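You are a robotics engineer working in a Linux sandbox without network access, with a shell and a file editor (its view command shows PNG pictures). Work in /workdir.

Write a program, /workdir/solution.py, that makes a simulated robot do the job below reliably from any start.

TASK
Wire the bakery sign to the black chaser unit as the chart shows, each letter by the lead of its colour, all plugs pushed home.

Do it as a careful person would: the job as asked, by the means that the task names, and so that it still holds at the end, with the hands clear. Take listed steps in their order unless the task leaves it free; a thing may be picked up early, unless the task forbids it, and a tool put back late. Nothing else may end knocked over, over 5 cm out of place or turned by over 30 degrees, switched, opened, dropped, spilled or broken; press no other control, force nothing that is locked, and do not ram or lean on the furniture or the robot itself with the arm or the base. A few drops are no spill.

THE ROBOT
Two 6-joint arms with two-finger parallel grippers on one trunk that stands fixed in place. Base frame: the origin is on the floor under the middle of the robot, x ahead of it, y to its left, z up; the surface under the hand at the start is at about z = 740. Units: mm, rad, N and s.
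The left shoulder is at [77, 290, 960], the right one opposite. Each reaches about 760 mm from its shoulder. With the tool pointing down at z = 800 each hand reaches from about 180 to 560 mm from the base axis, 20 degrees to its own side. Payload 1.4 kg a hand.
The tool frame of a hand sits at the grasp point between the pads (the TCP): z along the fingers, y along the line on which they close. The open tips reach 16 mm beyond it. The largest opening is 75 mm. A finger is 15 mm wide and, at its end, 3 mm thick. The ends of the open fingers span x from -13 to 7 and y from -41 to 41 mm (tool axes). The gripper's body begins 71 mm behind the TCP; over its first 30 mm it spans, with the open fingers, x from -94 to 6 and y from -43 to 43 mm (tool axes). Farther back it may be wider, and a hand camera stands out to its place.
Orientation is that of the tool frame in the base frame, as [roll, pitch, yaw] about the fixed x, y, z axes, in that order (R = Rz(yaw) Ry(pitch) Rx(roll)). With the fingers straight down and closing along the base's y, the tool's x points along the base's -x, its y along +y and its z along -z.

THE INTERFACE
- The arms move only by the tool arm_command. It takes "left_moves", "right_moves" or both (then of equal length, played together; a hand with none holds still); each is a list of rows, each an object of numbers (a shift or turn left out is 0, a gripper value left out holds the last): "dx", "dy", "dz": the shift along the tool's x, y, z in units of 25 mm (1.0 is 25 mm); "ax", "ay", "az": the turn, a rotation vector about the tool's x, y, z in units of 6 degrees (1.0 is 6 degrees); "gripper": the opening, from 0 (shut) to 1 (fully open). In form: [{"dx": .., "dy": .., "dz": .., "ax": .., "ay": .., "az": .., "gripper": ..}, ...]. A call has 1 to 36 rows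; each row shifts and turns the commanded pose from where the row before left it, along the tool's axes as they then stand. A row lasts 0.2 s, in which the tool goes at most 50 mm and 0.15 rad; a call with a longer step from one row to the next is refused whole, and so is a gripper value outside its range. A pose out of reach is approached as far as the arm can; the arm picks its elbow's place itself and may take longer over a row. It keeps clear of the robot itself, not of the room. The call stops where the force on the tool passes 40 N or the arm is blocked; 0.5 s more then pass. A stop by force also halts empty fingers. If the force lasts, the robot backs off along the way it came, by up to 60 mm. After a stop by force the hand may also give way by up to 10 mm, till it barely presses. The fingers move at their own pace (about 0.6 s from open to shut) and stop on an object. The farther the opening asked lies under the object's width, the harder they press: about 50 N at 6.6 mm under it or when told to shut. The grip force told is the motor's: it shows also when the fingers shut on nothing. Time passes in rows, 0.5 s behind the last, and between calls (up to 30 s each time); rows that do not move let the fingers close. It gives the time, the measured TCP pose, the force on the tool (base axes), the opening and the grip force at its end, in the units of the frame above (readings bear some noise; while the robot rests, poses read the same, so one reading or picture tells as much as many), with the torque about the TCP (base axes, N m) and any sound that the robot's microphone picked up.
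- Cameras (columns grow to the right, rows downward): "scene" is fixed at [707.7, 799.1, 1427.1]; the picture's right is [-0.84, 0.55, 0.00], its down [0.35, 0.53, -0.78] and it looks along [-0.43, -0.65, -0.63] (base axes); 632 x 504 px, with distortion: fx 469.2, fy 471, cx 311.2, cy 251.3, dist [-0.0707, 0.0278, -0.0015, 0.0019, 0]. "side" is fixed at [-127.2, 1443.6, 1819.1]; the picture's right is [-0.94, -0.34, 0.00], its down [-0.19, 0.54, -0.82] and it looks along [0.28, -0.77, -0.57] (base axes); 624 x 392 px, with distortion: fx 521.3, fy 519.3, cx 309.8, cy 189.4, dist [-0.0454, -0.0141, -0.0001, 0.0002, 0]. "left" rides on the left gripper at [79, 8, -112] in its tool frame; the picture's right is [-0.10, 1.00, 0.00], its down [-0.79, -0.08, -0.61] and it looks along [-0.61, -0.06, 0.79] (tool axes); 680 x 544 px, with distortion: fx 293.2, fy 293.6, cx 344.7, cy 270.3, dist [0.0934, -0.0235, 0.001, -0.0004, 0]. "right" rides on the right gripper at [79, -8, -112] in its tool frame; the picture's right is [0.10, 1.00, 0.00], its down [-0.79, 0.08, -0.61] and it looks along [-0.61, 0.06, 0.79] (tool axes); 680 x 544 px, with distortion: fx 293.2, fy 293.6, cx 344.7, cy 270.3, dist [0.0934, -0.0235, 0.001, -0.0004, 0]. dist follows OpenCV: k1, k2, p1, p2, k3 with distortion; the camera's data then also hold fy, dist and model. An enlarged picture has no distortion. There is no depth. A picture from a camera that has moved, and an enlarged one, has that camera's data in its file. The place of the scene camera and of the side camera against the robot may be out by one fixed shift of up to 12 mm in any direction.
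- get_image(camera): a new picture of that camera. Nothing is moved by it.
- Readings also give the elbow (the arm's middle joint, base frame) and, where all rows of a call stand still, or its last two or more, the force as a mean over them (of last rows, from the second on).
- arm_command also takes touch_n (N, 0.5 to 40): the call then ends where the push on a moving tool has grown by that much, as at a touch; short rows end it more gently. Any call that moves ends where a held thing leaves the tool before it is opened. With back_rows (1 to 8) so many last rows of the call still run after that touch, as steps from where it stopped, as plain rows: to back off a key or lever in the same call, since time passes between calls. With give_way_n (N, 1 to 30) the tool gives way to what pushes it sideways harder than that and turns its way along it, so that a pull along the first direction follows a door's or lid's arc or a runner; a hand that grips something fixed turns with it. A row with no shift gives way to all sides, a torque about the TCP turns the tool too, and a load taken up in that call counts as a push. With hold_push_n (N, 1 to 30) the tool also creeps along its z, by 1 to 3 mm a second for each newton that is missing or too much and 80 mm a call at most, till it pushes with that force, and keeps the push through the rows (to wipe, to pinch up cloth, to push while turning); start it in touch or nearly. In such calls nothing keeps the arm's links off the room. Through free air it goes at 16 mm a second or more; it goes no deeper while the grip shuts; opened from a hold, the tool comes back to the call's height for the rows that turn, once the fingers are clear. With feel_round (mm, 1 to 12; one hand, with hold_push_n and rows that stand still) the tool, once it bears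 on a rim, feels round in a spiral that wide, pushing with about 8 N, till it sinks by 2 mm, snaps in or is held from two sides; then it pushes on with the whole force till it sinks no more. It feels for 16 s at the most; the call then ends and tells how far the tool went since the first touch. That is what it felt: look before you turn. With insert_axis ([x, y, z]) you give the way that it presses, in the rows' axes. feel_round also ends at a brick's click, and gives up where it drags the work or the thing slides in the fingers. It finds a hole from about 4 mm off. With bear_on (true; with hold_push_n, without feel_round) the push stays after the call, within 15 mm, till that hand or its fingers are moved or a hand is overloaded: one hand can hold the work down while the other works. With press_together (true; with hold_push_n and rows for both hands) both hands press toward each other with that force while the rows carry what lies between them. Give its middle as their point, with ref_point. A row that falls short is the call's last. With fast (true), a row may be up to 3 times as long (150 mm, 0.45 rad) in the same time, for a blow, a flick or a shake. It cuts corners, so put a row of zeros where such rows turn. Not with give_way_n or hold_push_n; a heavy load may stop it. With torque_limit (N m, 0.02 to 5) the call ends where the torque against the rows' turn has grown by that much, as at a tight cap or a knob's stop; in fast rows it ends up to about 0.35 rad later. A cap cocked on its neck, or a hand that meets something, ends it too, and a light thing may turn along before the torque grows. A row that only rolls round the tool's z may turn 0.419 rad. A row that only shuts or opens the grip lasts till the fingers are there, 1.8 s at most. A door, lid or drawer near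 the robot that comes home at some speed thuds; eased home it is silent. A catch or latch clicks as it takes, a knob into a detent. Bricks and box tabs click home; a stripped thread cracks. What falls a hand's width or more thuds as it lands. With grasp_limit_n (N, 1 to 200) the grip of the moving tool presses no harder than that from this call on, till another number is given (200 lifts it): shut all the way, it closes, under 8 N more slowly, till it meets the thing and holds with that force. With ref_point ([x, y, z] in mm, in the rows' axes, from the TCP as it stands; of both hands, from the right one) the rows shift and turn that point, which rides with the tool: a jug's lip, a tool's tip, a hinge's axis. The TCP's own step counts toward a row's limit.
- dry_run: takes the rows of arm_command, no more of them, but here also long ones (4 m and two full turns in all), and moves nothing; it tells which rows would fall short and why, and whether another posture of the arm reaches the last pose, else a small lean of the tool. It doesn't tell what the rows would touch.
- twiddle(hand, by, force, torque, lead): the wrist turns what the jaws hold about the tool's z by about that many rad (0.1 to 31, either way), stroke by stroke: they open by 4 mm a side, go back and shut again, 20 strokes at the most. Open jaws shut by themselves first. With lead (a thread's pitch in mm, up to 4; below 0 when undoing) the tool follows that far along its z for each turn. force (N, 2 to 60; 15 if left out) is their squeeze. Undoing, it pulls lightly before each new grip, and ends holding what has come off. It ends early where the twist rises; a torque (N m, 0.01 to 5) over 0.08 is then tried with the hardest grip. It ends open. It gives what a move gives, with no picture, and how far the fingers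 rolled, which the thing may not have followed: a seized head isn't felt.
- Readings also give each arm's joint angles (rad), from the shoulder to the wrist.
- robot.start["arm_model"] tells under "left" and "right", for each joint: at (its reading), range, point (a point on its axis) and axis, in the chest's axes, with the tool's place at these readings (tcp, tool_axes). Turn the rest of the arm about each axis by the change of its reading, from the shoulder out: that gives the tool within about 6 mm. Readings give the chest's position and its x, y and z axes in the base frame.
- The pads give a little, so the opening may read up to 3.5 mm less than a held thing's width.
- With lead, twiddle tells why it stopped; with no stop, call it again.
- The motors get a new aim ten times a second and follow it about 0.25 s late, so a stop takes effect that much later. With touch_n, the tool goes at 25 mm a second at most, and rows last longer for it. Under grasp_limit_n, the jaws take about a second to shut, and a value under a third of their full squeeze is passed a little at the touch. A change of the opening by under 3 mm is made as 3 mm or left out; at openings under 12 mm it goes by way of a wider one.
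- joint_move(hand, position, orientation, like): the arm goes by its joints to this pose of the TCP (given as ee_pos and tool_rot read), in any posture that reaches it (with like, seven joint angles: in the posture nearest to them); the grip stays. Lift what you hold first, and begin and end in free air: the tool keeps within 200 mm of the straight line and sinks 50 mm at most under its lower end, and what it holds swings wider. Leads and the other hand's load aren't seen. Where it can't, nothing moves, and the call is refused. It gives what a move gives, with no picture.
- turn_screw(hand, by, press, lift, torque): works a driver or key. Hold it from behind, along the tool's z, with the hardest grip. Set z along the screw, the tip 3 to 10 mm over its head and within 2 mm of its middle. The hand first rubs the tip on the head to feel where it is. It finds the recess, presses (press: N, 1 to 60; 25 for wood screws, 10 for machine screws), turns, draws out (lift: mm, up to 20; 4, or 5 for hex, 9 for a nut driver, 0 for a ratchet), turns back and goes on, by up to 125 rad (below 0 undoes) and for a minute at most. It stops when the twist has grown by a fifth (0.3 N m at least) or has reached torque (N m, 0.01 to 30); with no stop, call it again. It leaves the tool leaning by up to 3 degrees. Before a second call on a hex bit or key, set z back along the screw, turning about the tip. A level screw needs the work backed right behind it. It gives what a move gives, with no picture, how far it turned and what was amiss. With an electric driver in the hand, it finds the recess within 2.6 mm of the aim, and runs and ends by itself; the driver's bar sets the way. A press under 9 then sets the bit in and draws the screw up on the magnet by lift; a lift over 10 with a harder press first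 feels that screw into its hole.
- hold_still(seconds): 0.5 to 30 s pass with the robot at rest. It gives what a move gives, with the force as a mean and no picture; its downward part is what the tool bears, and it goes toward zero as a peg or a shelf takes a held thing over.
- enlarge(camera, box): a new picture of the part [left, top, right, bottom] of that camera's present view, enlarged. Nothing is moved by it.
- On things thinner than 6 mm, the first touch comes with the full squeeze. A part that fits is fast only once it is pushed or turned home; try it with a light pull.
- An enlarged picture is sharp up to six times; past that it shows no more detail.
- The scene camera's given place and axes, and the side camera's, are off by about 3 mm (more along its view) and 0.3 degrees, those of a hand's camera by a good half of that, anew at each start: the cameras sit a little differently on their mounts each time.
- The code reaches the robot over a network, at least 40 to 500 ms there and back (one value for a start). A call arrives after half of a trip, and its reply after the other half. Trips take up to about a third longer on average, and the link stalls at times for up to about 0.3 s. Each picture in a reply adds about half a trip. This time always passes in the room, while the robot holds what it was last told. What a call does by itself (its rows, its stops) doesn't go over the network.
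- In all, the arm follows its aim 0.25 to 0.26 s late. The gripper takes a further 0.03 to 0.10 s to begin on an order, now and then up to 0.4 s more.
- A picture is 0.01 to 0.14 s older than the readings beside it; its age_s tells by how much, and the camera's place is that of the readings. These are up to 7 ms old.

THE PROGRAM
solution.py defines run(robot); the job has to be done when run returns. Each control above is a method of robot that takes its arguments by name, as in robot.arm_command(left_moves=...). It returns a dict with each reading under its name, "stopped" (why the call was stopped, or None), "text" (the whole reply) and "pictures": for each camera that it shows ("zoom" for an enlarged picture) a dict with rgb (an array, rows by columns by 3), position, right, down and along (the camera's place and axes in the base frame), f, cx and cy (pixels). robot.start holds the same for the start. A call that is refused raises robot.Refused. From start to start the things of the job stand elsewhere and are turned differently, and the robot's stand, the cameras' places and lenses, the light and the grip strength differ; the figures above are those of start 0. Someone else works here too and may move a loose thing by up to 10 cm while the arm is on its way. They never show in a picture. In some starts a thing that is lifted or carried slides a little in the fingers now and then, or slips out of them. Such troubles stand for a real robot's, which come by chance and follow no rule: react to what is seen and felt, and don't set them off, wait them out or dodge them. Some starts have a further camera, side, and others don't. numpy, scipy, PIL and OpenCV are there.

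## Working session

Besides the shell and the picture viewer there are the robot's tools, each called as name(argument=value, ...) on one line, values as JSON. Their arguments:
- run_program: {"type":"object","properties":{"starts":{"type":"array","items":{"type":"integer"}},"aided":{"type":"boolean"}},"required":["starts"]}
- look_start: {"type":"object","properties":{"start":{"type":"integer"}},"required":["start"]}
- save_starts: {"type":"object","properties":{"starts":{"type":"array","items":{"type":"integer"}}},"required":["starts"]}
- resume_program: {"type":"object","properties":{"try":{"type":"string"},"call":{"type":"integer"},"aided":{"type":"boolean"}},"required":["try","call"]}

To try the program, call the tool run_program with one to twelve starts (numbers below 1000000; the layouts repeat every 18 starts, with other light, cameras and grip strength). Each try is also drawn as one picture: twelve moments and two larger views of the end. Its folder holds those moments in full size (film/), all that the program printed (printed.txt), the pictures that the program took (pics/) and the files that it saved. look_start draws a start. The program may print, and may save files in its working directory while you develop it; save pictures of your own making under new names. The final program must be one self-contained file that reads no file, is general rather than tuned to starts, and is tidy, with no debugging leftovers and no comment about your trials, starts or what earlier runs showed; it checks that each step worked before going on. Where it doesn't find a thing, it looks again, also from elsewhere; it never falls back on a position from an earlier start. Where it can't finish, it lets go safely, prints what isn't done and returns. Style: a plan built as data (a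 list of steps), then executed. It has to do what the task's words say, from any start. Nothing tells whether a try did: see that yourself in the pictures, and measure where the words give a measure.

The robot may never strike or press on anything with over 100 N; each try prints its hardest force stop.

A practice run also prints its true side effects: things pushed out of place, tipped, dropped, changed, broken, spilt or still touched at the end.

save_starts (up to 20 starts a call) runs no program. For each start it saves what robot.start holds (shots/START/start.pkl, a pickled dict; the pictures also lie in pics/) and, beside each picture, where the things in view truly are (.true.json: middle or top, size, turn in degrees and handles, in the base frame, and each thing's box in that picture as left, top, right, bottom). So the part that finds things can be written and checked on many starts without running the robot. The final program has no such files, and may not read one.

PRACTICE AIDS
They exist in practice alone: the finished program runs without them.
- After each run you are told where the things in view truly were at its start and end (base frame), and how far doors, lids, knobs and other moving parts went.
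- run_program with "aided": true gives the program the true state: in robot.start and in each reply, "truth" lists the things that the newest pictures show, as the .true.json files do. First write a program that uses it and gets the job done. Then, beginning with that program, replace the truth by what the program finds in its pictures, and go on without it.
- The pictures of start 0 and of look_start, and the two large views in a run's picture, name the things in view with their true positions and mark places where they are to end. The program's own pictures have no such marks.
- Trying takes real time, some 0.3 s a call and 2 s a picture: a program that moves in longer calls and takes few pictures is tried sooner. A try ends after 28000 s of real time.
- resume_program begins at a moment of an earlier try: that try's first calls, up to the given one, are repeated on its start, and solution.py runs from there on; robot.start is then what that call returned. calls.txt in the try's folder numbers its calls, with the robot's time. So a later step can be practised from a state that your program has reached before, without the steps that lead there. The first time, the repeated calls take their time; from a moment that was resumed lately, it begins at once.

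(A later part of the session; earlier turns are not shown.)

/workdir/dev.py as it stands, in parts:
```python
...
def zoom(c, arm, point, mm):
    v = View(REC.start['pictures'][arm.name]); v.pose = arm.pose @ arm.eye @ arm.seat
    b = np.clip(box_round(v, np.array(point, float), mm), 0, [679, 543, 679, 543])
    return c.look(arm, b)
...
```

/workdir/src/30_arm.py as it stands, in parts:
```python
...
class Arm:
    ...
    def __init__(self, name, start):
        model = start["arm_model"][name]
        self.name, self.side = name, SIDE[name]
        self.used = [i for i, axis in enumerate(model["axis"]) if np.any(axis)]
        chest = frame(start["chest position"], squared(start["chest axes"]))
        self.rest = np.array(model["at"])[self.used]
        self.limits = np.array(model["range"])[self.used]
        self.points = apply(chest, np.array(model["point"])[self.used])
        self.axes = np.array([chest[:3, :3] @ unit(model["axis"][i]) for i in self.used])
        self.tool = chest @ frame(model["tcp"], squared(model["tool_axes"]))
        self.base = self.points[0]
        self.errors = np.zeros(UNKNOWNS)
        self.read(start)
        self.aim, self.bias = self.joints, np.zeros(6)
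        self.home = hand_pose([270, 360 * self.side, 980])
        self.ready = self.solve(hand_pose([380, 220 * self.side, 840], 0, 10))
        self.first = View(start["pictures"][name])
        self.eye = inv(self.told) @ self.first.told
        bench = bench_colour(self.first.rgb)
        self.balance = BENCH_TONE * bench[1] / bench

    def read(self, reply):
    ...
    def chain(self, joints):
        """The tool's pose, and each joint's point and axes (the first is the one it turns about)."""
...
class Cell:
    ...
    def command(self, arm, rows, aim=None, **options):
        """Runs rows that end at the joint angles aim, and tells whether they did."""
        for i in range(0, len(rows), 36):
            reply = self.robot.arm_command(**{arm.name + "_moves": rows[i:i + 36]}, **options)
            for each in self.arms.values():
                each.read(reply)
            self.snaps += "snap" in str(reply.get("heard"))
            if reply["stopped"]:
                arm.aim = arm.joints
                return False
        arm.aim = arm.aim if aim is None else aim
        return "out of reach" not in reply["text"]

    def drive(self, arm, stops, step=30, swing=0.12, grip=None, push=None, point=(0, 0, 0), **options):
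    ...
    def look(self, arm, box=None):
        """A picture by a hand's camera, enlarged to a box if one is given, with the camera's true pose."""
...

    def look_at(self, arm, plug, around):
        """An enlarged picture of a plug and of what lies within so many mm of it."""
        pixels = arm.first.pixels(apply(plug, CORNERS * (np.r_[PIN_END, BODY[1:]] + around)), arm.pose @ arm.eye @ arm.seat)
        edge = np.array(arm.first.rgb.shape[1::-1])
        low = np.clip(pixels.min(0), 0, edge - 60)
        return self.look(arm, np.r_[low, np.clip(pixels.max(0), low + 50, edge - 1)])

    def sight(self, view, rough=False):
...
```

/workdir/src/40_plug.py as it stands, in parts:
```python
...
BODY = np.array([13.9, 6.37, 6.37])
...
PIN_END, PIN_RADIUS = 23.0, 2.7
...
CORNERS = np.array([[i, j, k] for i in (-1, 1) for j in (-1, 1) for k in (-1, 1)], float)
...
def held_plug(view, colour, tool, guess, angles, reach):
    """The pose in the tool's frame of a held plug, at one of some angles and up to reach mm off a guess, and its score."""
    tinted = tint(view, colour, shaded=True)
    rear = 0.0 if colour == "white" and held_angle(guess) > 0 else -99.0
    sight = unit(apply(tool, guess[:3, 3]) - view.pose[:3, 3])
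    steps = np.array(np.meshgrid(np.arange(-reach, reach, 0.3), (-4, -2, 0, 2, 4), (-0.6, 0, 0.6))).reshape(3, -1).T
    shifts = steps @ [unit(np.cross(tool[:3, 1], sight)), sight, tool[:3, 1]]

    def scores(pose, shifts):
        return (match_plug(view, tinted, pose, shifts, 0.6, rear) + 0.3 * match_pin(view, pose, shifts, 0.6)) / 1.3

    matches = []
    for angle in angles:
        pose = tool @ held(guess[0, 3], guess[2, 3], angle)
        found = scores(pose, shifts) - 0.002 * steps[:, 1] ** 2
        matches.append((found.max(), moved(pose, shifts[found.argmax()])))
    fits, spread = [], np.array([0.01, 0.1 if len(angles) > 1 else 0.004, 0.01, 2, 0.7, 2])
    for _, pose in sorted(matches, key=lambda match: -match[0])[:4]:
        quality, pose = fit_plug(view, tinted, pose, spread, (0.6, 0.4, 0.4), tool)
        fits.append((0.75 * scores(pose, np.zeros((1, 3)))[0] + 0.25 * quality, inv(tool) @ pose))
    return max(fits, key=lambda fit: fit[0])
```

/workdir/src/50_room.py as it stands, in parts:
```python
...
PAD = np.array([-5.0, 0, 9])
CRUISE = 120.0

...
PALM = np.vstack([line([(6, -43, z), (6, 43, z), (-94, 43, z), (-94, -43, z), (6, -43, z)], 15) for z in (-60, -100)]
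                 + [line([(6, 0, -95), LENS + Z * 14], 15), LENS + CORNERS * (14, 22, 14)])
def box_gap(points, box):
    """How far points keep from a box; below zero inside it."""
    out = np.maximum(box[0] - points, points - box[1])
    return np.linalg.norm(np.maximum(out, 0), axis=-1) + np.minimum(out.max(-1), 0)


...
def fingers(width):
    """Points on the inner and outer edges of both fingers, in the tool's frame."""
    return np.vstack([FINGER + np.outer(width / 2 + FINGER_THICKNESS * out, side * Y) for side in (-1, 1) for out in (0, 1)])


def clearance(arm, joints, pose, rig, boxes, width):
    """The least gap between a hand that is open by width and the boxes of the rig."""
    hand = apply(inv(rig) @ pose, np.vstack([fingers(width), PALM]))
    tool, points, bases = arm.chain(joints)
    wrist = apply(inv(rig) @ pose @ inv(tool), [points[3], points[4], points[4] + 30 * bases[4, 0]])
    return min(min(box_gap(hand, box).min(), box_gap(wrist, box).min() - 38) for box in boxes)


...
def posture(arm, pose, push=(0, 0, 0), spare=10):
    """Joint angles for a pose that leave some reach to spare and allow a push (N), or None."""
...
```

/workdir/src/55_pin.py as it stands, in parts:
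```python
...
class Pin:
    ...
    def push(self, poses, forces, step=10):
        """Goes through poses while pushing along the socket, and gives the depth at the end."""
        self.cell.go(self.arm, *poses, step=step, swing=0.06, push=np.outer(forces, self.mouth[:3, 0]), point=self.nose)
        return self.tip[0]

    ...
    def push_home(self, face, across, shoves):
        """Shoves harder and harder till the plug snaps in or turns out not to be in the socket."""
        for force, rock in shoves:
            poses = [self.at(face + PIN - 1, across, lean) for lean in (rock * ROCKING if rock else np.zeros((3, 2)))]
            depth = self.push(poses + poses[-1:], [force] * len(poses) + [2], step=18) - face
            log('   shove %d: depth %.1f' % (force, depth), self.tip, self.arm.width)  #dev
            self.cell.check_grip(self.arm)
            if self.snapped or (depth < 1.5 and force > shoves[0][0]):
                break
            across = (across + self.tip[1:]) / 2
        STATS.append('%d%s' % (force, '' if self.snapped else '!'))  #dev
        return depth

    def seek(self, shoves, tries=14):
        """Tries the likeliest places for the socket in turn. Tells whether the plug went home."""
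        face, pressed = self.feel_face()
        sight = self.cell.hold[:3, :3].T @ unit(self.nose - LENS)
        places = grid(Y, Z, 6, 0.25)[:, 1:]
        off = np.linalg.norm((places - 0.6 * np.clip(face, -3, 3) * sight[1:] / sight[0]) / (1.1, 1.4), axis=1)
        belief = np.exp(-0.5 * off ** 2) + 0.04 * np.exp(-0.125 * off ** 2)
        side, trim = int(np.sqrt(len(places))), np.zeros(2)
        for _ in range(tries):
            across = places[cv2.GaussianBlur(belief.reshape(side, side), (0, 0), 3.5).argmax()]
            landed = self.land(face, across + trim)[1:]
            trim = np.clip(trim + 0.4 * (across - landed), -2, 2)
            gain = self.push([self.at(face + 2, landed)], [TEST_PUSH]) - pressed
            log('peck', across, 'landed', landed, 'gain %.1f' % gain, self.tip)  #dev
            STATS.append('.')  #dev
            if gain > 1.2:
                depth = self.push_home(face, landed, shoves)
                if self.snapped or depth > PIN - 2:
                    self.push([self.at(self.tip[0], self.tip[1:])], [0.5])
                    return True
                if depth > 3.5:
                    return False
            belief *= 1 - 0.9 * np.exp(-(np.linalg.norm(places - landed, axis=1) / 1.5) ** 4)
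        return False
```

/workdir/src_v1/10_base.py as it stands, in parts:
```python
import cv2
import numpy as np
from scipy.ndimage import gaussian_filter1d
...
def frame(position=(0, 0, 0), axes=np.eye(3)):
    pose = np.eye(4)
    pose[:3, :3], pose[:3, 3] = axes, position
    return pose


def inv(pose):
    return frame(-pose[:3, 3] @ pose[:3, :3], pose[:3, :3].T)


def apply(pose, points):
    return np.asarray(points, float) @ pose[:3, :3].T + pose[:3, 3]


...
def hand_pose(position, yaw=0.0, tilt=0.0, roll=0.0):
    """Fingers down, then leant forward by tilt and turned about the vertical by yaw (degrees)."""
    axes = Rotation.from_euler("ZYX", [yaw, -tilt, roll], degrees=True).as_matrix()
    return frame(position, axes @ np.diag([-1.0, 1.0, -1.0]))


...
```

```bash
cd /workdir && for s in 0 1 2; do echo "--- $s"; grep -E "===== sign|survey|TROUBLE|shift|take " runs/029_start$s/log.txt | awk '/===== sign/{p=1} /===== chaser/{p=0} {print}' | cut -c1-200 | grep -A3 "===== sign" | grep -v "^--"; done; cat a21.py; grep -h "close look" runs/029_start*/log.txt | awk '{print $4,$6}' | sort | tr '\n' ';'
```

```text
--- 0
  67 ===== sign yellow 3 t=88
  68 survey left blue [('0.94', 'rig [ 48.8 245.3 -29.6] h -175')] [array([ 62., 239., -30.]), array([368., 250., -30.])]
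  68 take left -1 -10
 107 ===== sign blue 4 t=153
 110 survey right blue [('1.00', 'rig [ 130.5 -216.5  -29.6] h -43')] [array([  9., -25.,  12.]), array([ 136., -226.,  -30.])]
 110 take right 1 22
 140 survey left white [('0.94', 'rig [224.9 315.5 -29.6] h 2'), ('0.82', 'rig [-73.6 501.9 -29.6] h 20'), ('0.76', 'rig [ -6.6 637.5 -29.6] h -97'), ('0.66', 'rig [-79.4 304.7 -29.6] h -1'), ('0.65',
 196 ===== sign white 5 t=318
 199 survey right white [('0.88', 'rig [ 119.5 -259.1  -29.6] h -61'), ('0.68', 'rig [  9.9 -35.2 -29.6] h 122'), ('0.57', 'rig [ 338.9 -101.8  -29.6] h 14'), ('0.53', 'rig [ 38.3 -83.2 -29.6] h -49')
 199 take right 1 22
 227 survey left red [('0.98', 'rig [ 13.9 433.3 -29.6] h 164'), ('0.74', 'rig [307.3 359.3 -29.6] h -13'), ('0.63', 'rig [322.3 189.2 -29.6] h 158')] [array([ 32., 426., -30.]), array([328., 347., -3
 267 ===== sign red 2 t=438
 269 survey left red [('0.97', 'rig [148.7 155.2 -29.6] h 68'), ('0.87', 'rig [  4.9  38.  -29.6] h 107'), ('0.64', 'rig [ 24.4 -12.2 -29.6] h -55')] [array([10., 55., 12.]), array([162., 146., -30.])
 269 take left 1 22
 297 survey right green [('0.94', 'rig [  32.2 -329.5  -29.6] h 173')] [array([  34., -337.,  -30.]), array([ 336., -386.,  -30.])]
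 337 ===== sign green 1 t=564
 340 survey left green [('0.98', 'rig [153.5 172.4 -29.6] h -28'), ('0.78', 'rig [ 12.4  65.6 -29.6] h -106')] [array([12., 93., 12.]), array([167., 163., -30.])]
 340 take left 1 30
 369 survey left orange [] [array([   6., -257.,  -30.])]
 416 ===== sign orange 6 t=695
 418 survey right orange [('0.89', 'rig [  4.7 -77.  -29.6] h -100')] []
 421 survey left orange [('0.73', 'rig [   8.  -123.1  -29.6] h 101'), ('0.71', 'rig [  13.7 -133.7  -29.6] h -76'), ('0.68', 'rig [ 89.2 -78.6 -29.6] h 23')] []
 424 survey right orange [('0.79', 'rig [ 15.  -64.1 -29.6] h -115'), ('0.52', 'rig [ 94.5  -2.7 -29.6] h -70')] []
--- 1
  97 ===== sign yellow 3 t=155
 100 survey left yellow [('0.87', 'rig [153.6 133.6 -29.6] h -24'), ('0.76', 'rig [ 17.1 -16.8 -29.6] h -126'), ('0.71', 'rig [ 10.4 -15.6 -29.6] h -81'), ('0.61', 'rig [ 46.  130.9 -29.6] h -144'), (
 100 take left 1 26
 126 survey left blue [('0.98', 'rig [-57.5 291.3 -29.6] h -180'), ('0.85', 'rig [245.1 295.  -29.6] h -3')] [array([-47., 293., -30.]), array([260., 299., -30.])]
 200 ===== sign blue 4 t=346
 203 survey right blue [('0.97', 'rig [ 133.9 -203.5  -29.6] h -81'), ('0.77', 'rig [  5.5   6.1 -29.6] h -105')] [array([ 14., -18.,  13.]), array([ 150., -202.,  -30.])]
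 203 take right 1 22
 231 survey left white [('0.98', 'rig [-79.9 380.4 -29.6] h 174'), ('0.95', 'rig [223.2 338.2 -29.6] h -9'), ('0.65', 'rig [-53.1 637.1 -29.6] h -96'), ('0.64', 'rig [-67.4 501.3 -29.6] h 24'), ('0.60
 274 ===== sign white 5 t=487
 277 survey right white [('0.98', 'rig [ 120.5 -259.8  -29.6] h -57'), ('0.69', 'rig [  8.4 -32.4 -29.6] h 126')] [array([ 13., -58.,  13.]), array([ 136., -257.,  -30.])]
 277 take right 1 22
 305 survey left red [('0.92', 'rig [ 28.7 375.6 -29.6] h -177')] [array([ 38., 376., -30.]), array([345., 390., -30.])]
 345 ===== sign red 2 t=614
 347 survey left red [('0.96', 'rig [147.1 132.  -29.6] h 81'), ('0.82', 'rig [  4.6  38.  -29.6] h 108'), ('0.55', 'rig [ 42.2 -40.9 -29.6] h 153')] [array([13., 62., 12.]), array([160., 135., -27.])
 347 take left 1 22
 375 survey right green [('0.90', 'rig [ -49.6 -354.1  -29.6] h -177'), ('0.76', 'rig [ 252.3 -348.6  -29.6] h 0')] [array([ -35., -354.,  -30.]), array([ 272., -346.,  -30.])]
 447 ===== sign green 1 t=814
 450 survey left green [('0.94', 'rig [116.9 166.1 -29.6] h -87'), ('0.73', 'rig [  6.1  75.5 -29.6] h 108'), ('0.55', 'rig [ 35.  127.5 -29.6] h 54')] [array([ 12., 100.,  12.]), array([130., 167., -
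 450 take left 1 22
 479 survey right orange [('0.97', 'rig [ -21.5 -288.6  -29.6] h -168'), ('0.51', 'rig [  86.1 -271.6  -29.6] h 9')] []
 543 ===== sign orange 6 t=994
 545 survey right orange [('0.86', 'rig [ 142.5 -207.6  -29.6] h -75'), ('0.72', 'rig [  4.9 -73.8 -29.6] h -96'), ('0.52', 'rig [ 63.1 -21.3 -29.6] h 0')] []
 545 take right 1 22
--- 2
  73 ===== sign blue 4 t=107
  74 survey left yellow [] [array([ -52., -366.,  -30.]), array([ 251., -406.,  -30.])]
  75 survey right yellow [] [array([ -52., -366.,  -30.]), array([ 251., -406.,  -30.])]
  77 survey left yellow [] [array([ -52., -366.,  -30.]), array([ 251., -406.,  -30.])]
 127 ===== sign yellow 3 t=200
 130 survey left yellow [('0.65', 'rig [ 19.6 -14.4 -29.6] h -132')] [array([-2., 17., 12.]), array([161.,  19., -30.])]
 132 survey left yellow [('0.67', 'rig [ 10.2  31.5 -29.6] h -129')] [array([-2., 17., 12.]), array([161.,  19., -30.])]
 134 survey left yellow [('0.69', 'rig [ 13.3 -18.2 -29.6] h 105')] [array([-2., 17., 12.]), array([161.,  19., -30.])]
 225 ===== sign white 5 t=379
 228 survey right white [('0.96', 'rig [ 161.2 -230.6  -29.6] h -54'), ('0.76', 'rig [  6.3 -33.7 -29.6] h -108'), ('0.66', 'rig [ 16.6 -15.7 -29.6] h 66'), ('0.57', 'rig [ 200.  -249.2  -29.6] h 168'
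 228 TROUBLE the white plug lies where no hand can take it
 231 survey right white [('0.97', 'rig [ 161.3 -230.5  -29.6] h -55'), ('0.75', 'rig [  5.9 -33.7 -29.6] h -112'), ('0.67', 'rig [ 16.5 -17.8 -29.6] h 74'), ('0.55', 'rig [ 221.8 -251.9  -29.6] h -4')
 284 ===== sign red 2 t=492
 286 survey left red [('0.97', 'rig [132.8 178.4 -29.6] h 92'), ('0.70', 'rig [  6.4  37.6 -29.6] h 101')] [array([-0., 56., 13.]), array([134., 174., -29.])]
 286 take left 1 22
 314 survey right green [] [array([  60., -278.,  -29.]), array([ 366., -291.,  -29.])]
 365 ===== sign green 1 t=644
 368 survey left green [('0.74', 'rig [166.4  60.5 -29.6] h -91'), ('0.73', 'rig [ 10.9  63.8 -29.6] h -85')] [array([-1., 96., 14.]), array([163.,  58., -22.])]
 370 survey left green [('0.79', 'rig [  7.8 112.2 -29.6] h -124'), ('0.50', 'rig [158.9  56.7 -29.6] h -7')] [array([-1., 95., 14.]), array([163.,  58., -22.])]
 372 survey left green [('0.82', 'rig [167.3  61.  -29.6] h -97'), ('0.70', 'rig [ 16.7  63.3 -29.6] h 116'), ('0.59', 'rig [ 43.   20.4 -29.6] h -139')] [array([-1., 95., 14.]), array([163.,  58., -2
 458 ===== sign orange 6 t=809
 460 survey right orange [] []
 463 survey left orange [('0.88', 'rig [ 132.5 -226.2  -29.6] h -75'), ('0.75', 'rig [   7.5 -121.3  -29.6] h 111'), ('0.70', 'rig [  76.3 -101.2  -29.6] h 42'), ('0.56', 'rig [  25.2 -135.9  -29.6] h
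 463 take right 1 22
import pickle, numpy as np, replay
m=replay.load('core.py')
st=pickle.load(open('shots/0/start.pkl','rb'))
class R: start=st
c=m.Job(R())
for rx,ry in ((270,-70),(270,110),(335,-70),(335,40),(335,120),(390,-30),(390,40),(390,110)):
    c.rig=m.frame([rx,ry,776]); out=[]
    for n,k in (('right',0),('right',2),('left',3),('left',4)):
        a=c.arms[n]; y=m.CHASER_SOCKETS[k,1]; o=[]
        for tilt in (25,40,55):
            best=None
            for aside in range(-100,231,10):
                p=np.array([60,y-a.side*aside,265])
                if m.posture(a,c.at_rig(p,c.bearing(a,p),tilt)) is not None: best=aside
            o.append(best)
        H=m.held(-5,20,29); sp=[s for s in range(-100,101,20) if c.fits(a,c.socket('chaser',k,s)@m.frame(m.X*-14)@m.inv(H),push=-m.Z*25)]
        out.append('%d:%s sp%s..%s'%(k+1,o,min(sp,default=None),max(sp,default=None)))
    print((rx,ry),' '.join(out))
0.33 0.09;0.35 0.12;0.36 0.11;0.36 0.13;0.37 0.15;0.40 0.10;0.88 0.85;0.91 0.68;0.92 0.89;0.95 0.99;0.97 0.82;0.97 1.00;0.98 0.97;0.99 0.28;0.99 0.74;0.99 0.78;0.99 0.99;1.00 0.79;1.00 0.87;1.00 0.89;1.00 0.90;1.00 0.91;1.00 0.93;1.00 0.94;1.00 0.94;1.00 0.94;1.00 0.94;1.00 0.95;1.00 0.96;1.00 0.96;1.00 0.97;1.00 0.97;1.00 0.97;1.00 0.98;1.00 0.99;1.00 0.99;1.00 1.00;1.00 1.00;1.00 1.00;
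```

```bash
cd /workdir && python3 a21.py; grep -l "truth" runs/02*/log.txt; grep -h -B2 -A1 "truth" runs/02[0-8]*/log.txt | cut -c1-220 | head -70
```

```text
(270, -70) 1:[60, 150, 230] sp80..100 3:[140, 230, 230] sp80..100 4:[0, 90, 180] sp-100..-80 5:[-40, 50, 140] sp-100..-80
(270, 110) 1:[None, -30, 50] sp80..100 3:[-40, 50, 130] sp80..100 4:[180, 230, 230] sp-100..-80 5:[140, 230, 230] sp-100..-80
(335, -70) 1:[10, 110, 200] sp-40..100 3:[90, 190, 230] sp-60..100 4:[-50, 50, 140] sp-100..40 5:[-90, 10, 100] sp-100..-60
(335, 40) 1:[-100, 0, 90] sp60..100 3:[-20, 80, 170] sp-40..100 4:[60, 160, 230] sp-100..40 5:[20, 120, 210] sp-100..40
(335, 120) 1:[None, -80, 10] sp40..100 3:[-100, 0, 90] sp60..100 4:[140, 230, 230] sp-100..60 5:[100, 200, 230] sp-100..60
(390, -30) 1:[-100, 20, 120] sp-40..100 3:[-20, 100, 200] sp-60..100 4:[-80, 40, 140] sp-100..40 5:[None, 0, 100] sp-100..40
(390, 40) 1:[None, -50, 50] sp0..100 3:[-90, 30, 130] sp-40..100 4:[-10, 110, 210] sp-100..60 5:[-50, 70, 170] sp-100..60
(390, 110) 1:[None, None, -20] sp40..60 3:[None, -40, 60] sp0..100 4:[60, 180, 230] sp-100..60 5:[20, 140, 230] sp-100..60
runs/028_start0/log.txt
  91 in hand 0.67 c [-8.8 -0.  16. ] g -63.1 tip [-29.4   0.   26.4] guess c [-8.8  0.  16.1] g -68.1
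  94 insert right sign 4 spin 0
  95    truth [([282.0, 21.0, 790.0], 3, -174.0), ([417.0, -4.0, 771.0], 96, -90.0)]
 100 face: landed [1.7 7.6 2.4] light 2.5 pressed 4.3 [4.3 6.7 2.8] [-10.2  -1.    0.6]
 103 landed [ 2.4 -0.7 -3.9] gain 0.1
 104 push 13 [-0.  -1.6 -4.5] tool [-0.6  6.3  0.6]
 105    truth [([282.0, 21.0, 790.0], 3, -174.0), ([434.0, -2.0, 767.0], 89, -89.0)]
 106 push 16 [ 0.2 -1.7 -4.5] tool [-0.4  6.2  0.4]
 107    truth [([282.0, 21.0, 790.0], 3, -174.0), ([434.0, -1.0, 766.0], 89, -89.0)]
 108 push 19 [ 0.2 -1.5 -4.5] tool [-0.4  6.2  0.1]
 109    truth [([282.0, 21.0, 790.0], 3, -174.0), ([434.0, -1.0, 766.0], 89, -89.0)]
 110 push 22 [ 0.2 -1.7 -4.7] tool [-0.4  6.1  0.6]
 111    truth [([282.0, 21.0, 790.0], 3, -174.0), ([434.0, -2.0, 766.0], 89, -89.0)]
 112    [stopped: stopped in row 16 (right hand): the force on the tool passed its limit at 40 N (the readings are from after the stop); the commanded pose is now the measured one]
 112 push 26 [-6.9 -9.2 -6.3] tool [-0.4  8.2 -0.3]
 113    truth [([282.0, 21.0, 790.0], 3, -174.0), ([432.0, -8.0, 766.0], 88, -90.0)]
 114    [stopped: stopped in row 18 (right hand): the force on the tool passed its limit at 40 N (the readings are from after the stop); the commanded pose is now the measured one]
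 114 push 30 [-15.9 -16.6  -3.6] tool [-0.5  9.1  0.6]
 115    truth [([282.0, 21.0, 790.0], 3, -174.0), ([426.0, -16.0, 769.0], 88, -89.0)]
 116    [stopped: stopped in row 18 (right hand): the force on the tool passed its limit at 40 N (the readings are from after the stop); the commanded pose is now the measured one]
 116 push 30 [-17.5 -23.9   0.1] tool [-1.   8.1  0.6]
 117    truth [([282.0, 21.0, 790.0], 3, -174.0), ([422.0, -23.0, 772.0], 88, -89.0)]
 118    [stopped: stopped in row 19 (right hand): the force on the tool passed its limit at 40 N (the readings are from after the stop); the commanded pose is now the measured one]
 118 push 36 [ -5.5 -28.3  17. ] tool [ 0.3  4.2 -1.6]
 119    truth [([282.0, 21.0, 790.0], 2, -174.0), ([433.0, -27.0, 788.0], 92, -91.0)]
 123    truth [([282.0, 21.0, 790.0], 2, -174.0), ([435.0, -30.0, 748.0], 84, -64.0)]
```

```bash
cd /workdir && grep -h "\[stopped\|   \[[a-z]" runs/029*/log.txt | sed 's/^ *[0-9]* *//' | sed 's/row [0-9]*/row N/' | cut -c1-230 | sort | uniq -c | sort -rn | head; grep -n -B12 -A14 "robot's body" runs/029*/log.txt | cut -c1-190 | head -60
```

```text
     29 [heard: snap]
      1 [stopped: stopped in row N (right hand): the arm was blocked; the commanded pose is now the measured one]
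      1 [right hand out of reach, approached as far as the arm can: row N (row 1: the arm would meet the robot's body; short by 15.0 mm and 0.052 rad)]
      1 [right hand out of reach, approached as far as the arm can: row N (row 15: the arm would meet the robot's body; short by 8.0 mm and 0.017 rad)]
runs/029_start1/log.txt-170- 486 shut 12.50 off [-1.   1.7  0.4]
runs/029_start1/log.txt-171- 491 in hand 0.66 c [ 6.1  0.6 12.7] g 81.6 tip [28.9  0.5 16.1] guess c [ 4.8  0.  13.3] g 79.8
runs/029_start1/log.txt-172- 496 pivoted [  51.6 -109.6    4.6] 12.70
runs/029_start1/log.txt-173- 499 in hand 0.89 c [-3.   0.1 18.9] g 27.3 tip [ 7.6  0.  39.4] guess c [-2.6  0.6 20.5] g 22.0
runs/029_start1/log.txt-174- 503 in hand 0.94 c [-3.1 -0.2 19.1] g 28.7 tip [ 7.9 -0.3 39.3] guess c [-3.   0.1 18.9] g 27.3
runs/029_start1/log.txt-175- 506 insert right chaser 6 spin 58
runs/029_start1/log.txt-176- 511 face: landed [-0.1  6.4  1.5] light 1.7 pressed 2.4 [ 2.4  7.5 -0.4] [ 0.   0.6 14.2]
runs/029_start1/log.txt-177- 514 peck [0.  1.5] landed [1.1 0.6] gain 2.7 [ 5.1  1.8 -0.6]
runs/029_start1/log.txt-178- 515    shove 13: depth 4.9 [6.7 0.6 0.4] 12.00
runs/029_start1/log.txt-179- 516    shove 17: depth 5.4 [7.2 0.4 0.5] 12.00
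runs/029_start1/log.txt-180- 517    shove 21: depth 6.3 [ 8.  -0.1  0.4] 12.00
runs/029_start1/log.txt-181- 518    shove 25: depth 6.1 [ 7.8 -0.6  0.2] 12.00
runs/029_start1/log.txt:182: 519    [right hand out of reach, approached as far as the arm can: row 15 (row 15: the arm would meet the robot's body; short by 8.0 mm and 0.017 rad)]
runs/029_start1/log.txt-183- 519    shove 29: depth 15.9 [17.6  8.4 -9.4] 12.00
runs/029_start1/log.txt-184- 520    [stopped: stopped in row 2 (right hand): the arm was blocked; the commanded pose is now the measured one]
runs/029_start1/log.txt:185: 520    [right hand out of reach, approached as far as the arm can: row 1 (row 1: the arm would meet the robot's body; short by 15.0 mm and 0.052 rad)]
runs/029_start1/log.txt-186- 520    shove 32: depth 5.3 [7.  1.5 1.1] 12.00
runs/029_start1/log.txt-187- 527 in hand 0.93 c [-3.6 -0.5 18.9] g 28.1 tip [ 7.2 -0.6 39.2] guess c [-3.1 -0.2 19.1] g 28.7
runs/029_start1/log.txt-188- 530 insert right chaser 6 spin 58
runs/029_start1/log.txt-189- 535 face: landed [ 0.7  6.3 -0.8] light 0.9 pressed 1.6 [ 1.6  7.5 -1.2] [-0.6 -0.3  8.2]
runs/029_start1/log.txt-190- 538 peck [0.  0.8] landed [-1.6  0.7] gain 2.7 [ 4.3  0.1 -0.5]
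runs/029_start1/log.txt-191- 539    shove 13: depth 5.3 [ 6.3 -1.4 -0. ] 12.00
runs/029_start1/log.txt-192- 540    [heard: snap]
runs/029_start1/log.txt-193- 540    shove 17: depth 7.5 [ 8.4 -1.1  0.7] 12.00
runs/029_start1/log.txt-194- 543 ===== sign orange 6 t=994
runs/029_start1/log.txt-195- 545 survey right orange [('0.86', 'rig [ 142.5 -207.6  -29.6] h -75'), ('0.72', 'rig [  4.9 -73.8 -29.6] h -96'), ('0.52', 'rig [ 63.1 -21.3 -29.6] h 0')] []
runs/029_start1/log.txt-196- 545 take right 1 22
runs/029_start1/log.txt-197- 547 close look 1.00 q 0.97 rig [ 141.7 -204.9  -29.2] h -70 moved [-0.7  2.7  0.4]
runs/029_start1/log.txt-198- 552 shut 12.50 off [-2.6 -0.7 -0.8]
runs/029_start1/log.txt-199- 555 in hand 0.49 c [-8.4  0.5 14.4] g -68.0 tip [-29.7   0.4  23. ] guess c [-8.5  0.  14.7] g -68.0
```

```bash
cd /workdir && cp -r src src_v2 && python3 - <<'E'
import re
def sub(path, old, new, n=1):
    s=open(path).read(); assert s.count(old)>=1, (path, old); open(path,'w').write(s.replace(old,new) if n==0 else s.replace(old,new,n))
sub('src/10_base.py','import cv2\n','from collections import namedtuple\n\nimport cv2\n')
sub('src/30_arm.py','''            if reply["stopped"]:
                arm.aim = arm.joints
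                return False
        arm.aim = arm.aim if aim is None else aim
        return "out of reach" not in reply["text"]
''','''            if reply["stopped"] or "out of reach" in reply["text"]:
                arm.aim = arm.joints
                return False
        arm.aim = arm.aim if aim is None else aim
        return True
''')
sub('src/30_arm.py','''    def look_at(self, arm, plug, around):
        """An enlarged picture of a plug and of what lies within so many mm of it."""
        pixels = arm.first.pixels(apply(plug, CORNERS * (np.r_[PIN_END, BODY[1:]] + around)), arm.pose @ arm.eye @ arm.seat)
        edge = np.array(arm.first.rgb.shape[1::-1])
        low = np.clip(pixels.min(0), 0, edge - 60)
        return self.look(arm, np.r_[low, np.clip(pixels.max(0), low + 50, edge - 1)])
''','''    def zoom(self, arm, points):
        """An enlarged picture that takes in some points."""
        pixels = arm.first.pixels(points, arm.pose @ arm.eye @ arm.seat)
        edge = np.array(arm.first.rgb.shape[1::-1])
        low = np.clip(pixels.min(0), 0, edge - 60)
        return self.look(arm, np.r_[low, np.clip(pixels.max(0), low + 50, edge - 1)])

    def look_at(self, arm, plug, around):
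        """An enlarged picture of a plug and of what lies within so many mm of it."""
        return self.zoom(arm, apply(plug, CORNERS * (np.r_[PIN_END, BODY[1:]] + around)))
''')
sub('src/30_arm.py','self.home = hand_pose([270, 360 * self.side, 980])','self.home = hand_pose([270, 360 * self.side, 980], 0, -8)')
sub('src/40_plug.py','(-4, -2, 0, 2, 4), (-0.6, 0, 0.6))','(-4, -2, 0, 2, 4), np.linspace(-2.4, 2.4, 7))')
sub('src/40_plug.py','np.arange(-reach, reach, 0.3)','np.arange(-reach, reach, 0.45)')
sub('src/40_plug.py','found = scores(pose, shifts) - 0.002 * steps[:, 1] ** 2','found = scores(pose, shifts) - 0.002 * steps[:, 1] ** 2 - 0.005 * steps[:, 2] ** 2')
sub('src/50_room.py','''def clearance(arm, joints, pose, rig, boxes, width):
    """The least gap between a hand that is open by width and the boxes of the rig."""
    hand = apply(inv(rig) @ pose, np.vstack([fingers(width), PALM]))
    tool, points, bases = arm.chain(joints)
    wrist = apply(inv(rig) @ pose @ inv(tool), [points[3], points[4], points[4] + 30 * bases[4, 0]])
    return min(min(box_gap(hand, box).min(), box_gap(wrist, box).min() - 38) for box in boxes)
''','''def least_gap(points, boxes):
    return box_gap(np.asarray(points)[:, None], np.transpose(boxes, (1, 0, 2))).min()


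def hand_points(width):
    return np.vstack([fingers(width), PALM])


def wrist_points(arm, joints):
    """The middles of the wrist's motors, in the tool's frame."""
    tool, points, bases = arm.chain(joints)
    return apply(inv(tool), [points[3], points[4], points[4] + 30 * bases[4, 0]])
''')
sub('src/50_room.py','CRUISE = 120.0','WRIST_RADIUS = 38.0\nCRUISE = 120.0')
sub('src/55_pin.py','''            depth = self.push(poses + poses[-1:], [force] * len(poses) + [2], step=18) - face
''','''            while force > 10 and any(posture(self.arm, pose, force * self.mouth[:3, 0], 0) is None for pose in poses[:5]):
                force -= 2
            depth = self.push(poses + poses[-1:], [force] * len(poses) + [2], step=18) - face
''')
sub('src/55_pin.py','if gain > 1.2:','if gain > 1.0:')
E
grep -n "hold\[1, 3\]\|hold\[:3, 3\]\|self.hold = " src/*.py; cat a23.py | head -40
```

```text
src/60_job.py:20:        self.hold = None
src/60_job.py:145:        self.hold = as_held(inv(arm.pose) @ plug)
src/60_job.py:151:            self.hold = None
src/60_job.py:161:            self.hold = hold
src/60_job.py:166:        self.hold = None
src/60_job.py:224:            self.hold = about(PAD, Y * np.radians(tilt + PIVOT_REST - held_angle(self.hold))) @ self.hold
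import replay,numpy as np,cv2,montage,sys,re,time
from a12 import m,draw
np.set_printoptions(precision=1,suppress=True,linewidth=200)
ims=[];tags=[]
for run,calls in (('029_start0',((168,80),(176,22),(180,22))),('029_start1',((243,80),(251,22),(255,30))),('029_start2',((194,80),(202,22),(206,22)))):
    V=replay.views('runs/'+run,m)
    for n,g in calls:
        v=V[n]; tool=v.tools[v.arm.name]; guess=m.held(5.5,12,80) if g==80 else m.held(-4,19,g)
        sc,H=m.held_plug(v,'white',tool,guess,[80] if g==80 else np.arange(10,56,5),9)
        print(run,n,'%.2f'%sc,H[:3,3],'%.1f'%m.held_angle(H),m.apply(H,m.X*23))
        im=np.ascontiguousarray(v.rgb[...,::-1]); P=tool@H
        for p in v.pixels(m.apply(P,m.outline(m.apply(m.inv(P),v.pose[:3,3]))[0])): cv2.circle(im,tuple(map(int,p)),1,(255,0,255),-1)
        for p in v.pixels(m.apply(tool,m.fingers(v.width))): cv2.circle(im,tuple(map(int,p)),3,(0,255,0),-1)
        ims.append(im); tags.append('%s %d'%(run,n))
montage.montage(ims,'v/m.png',3,500,tags)
```

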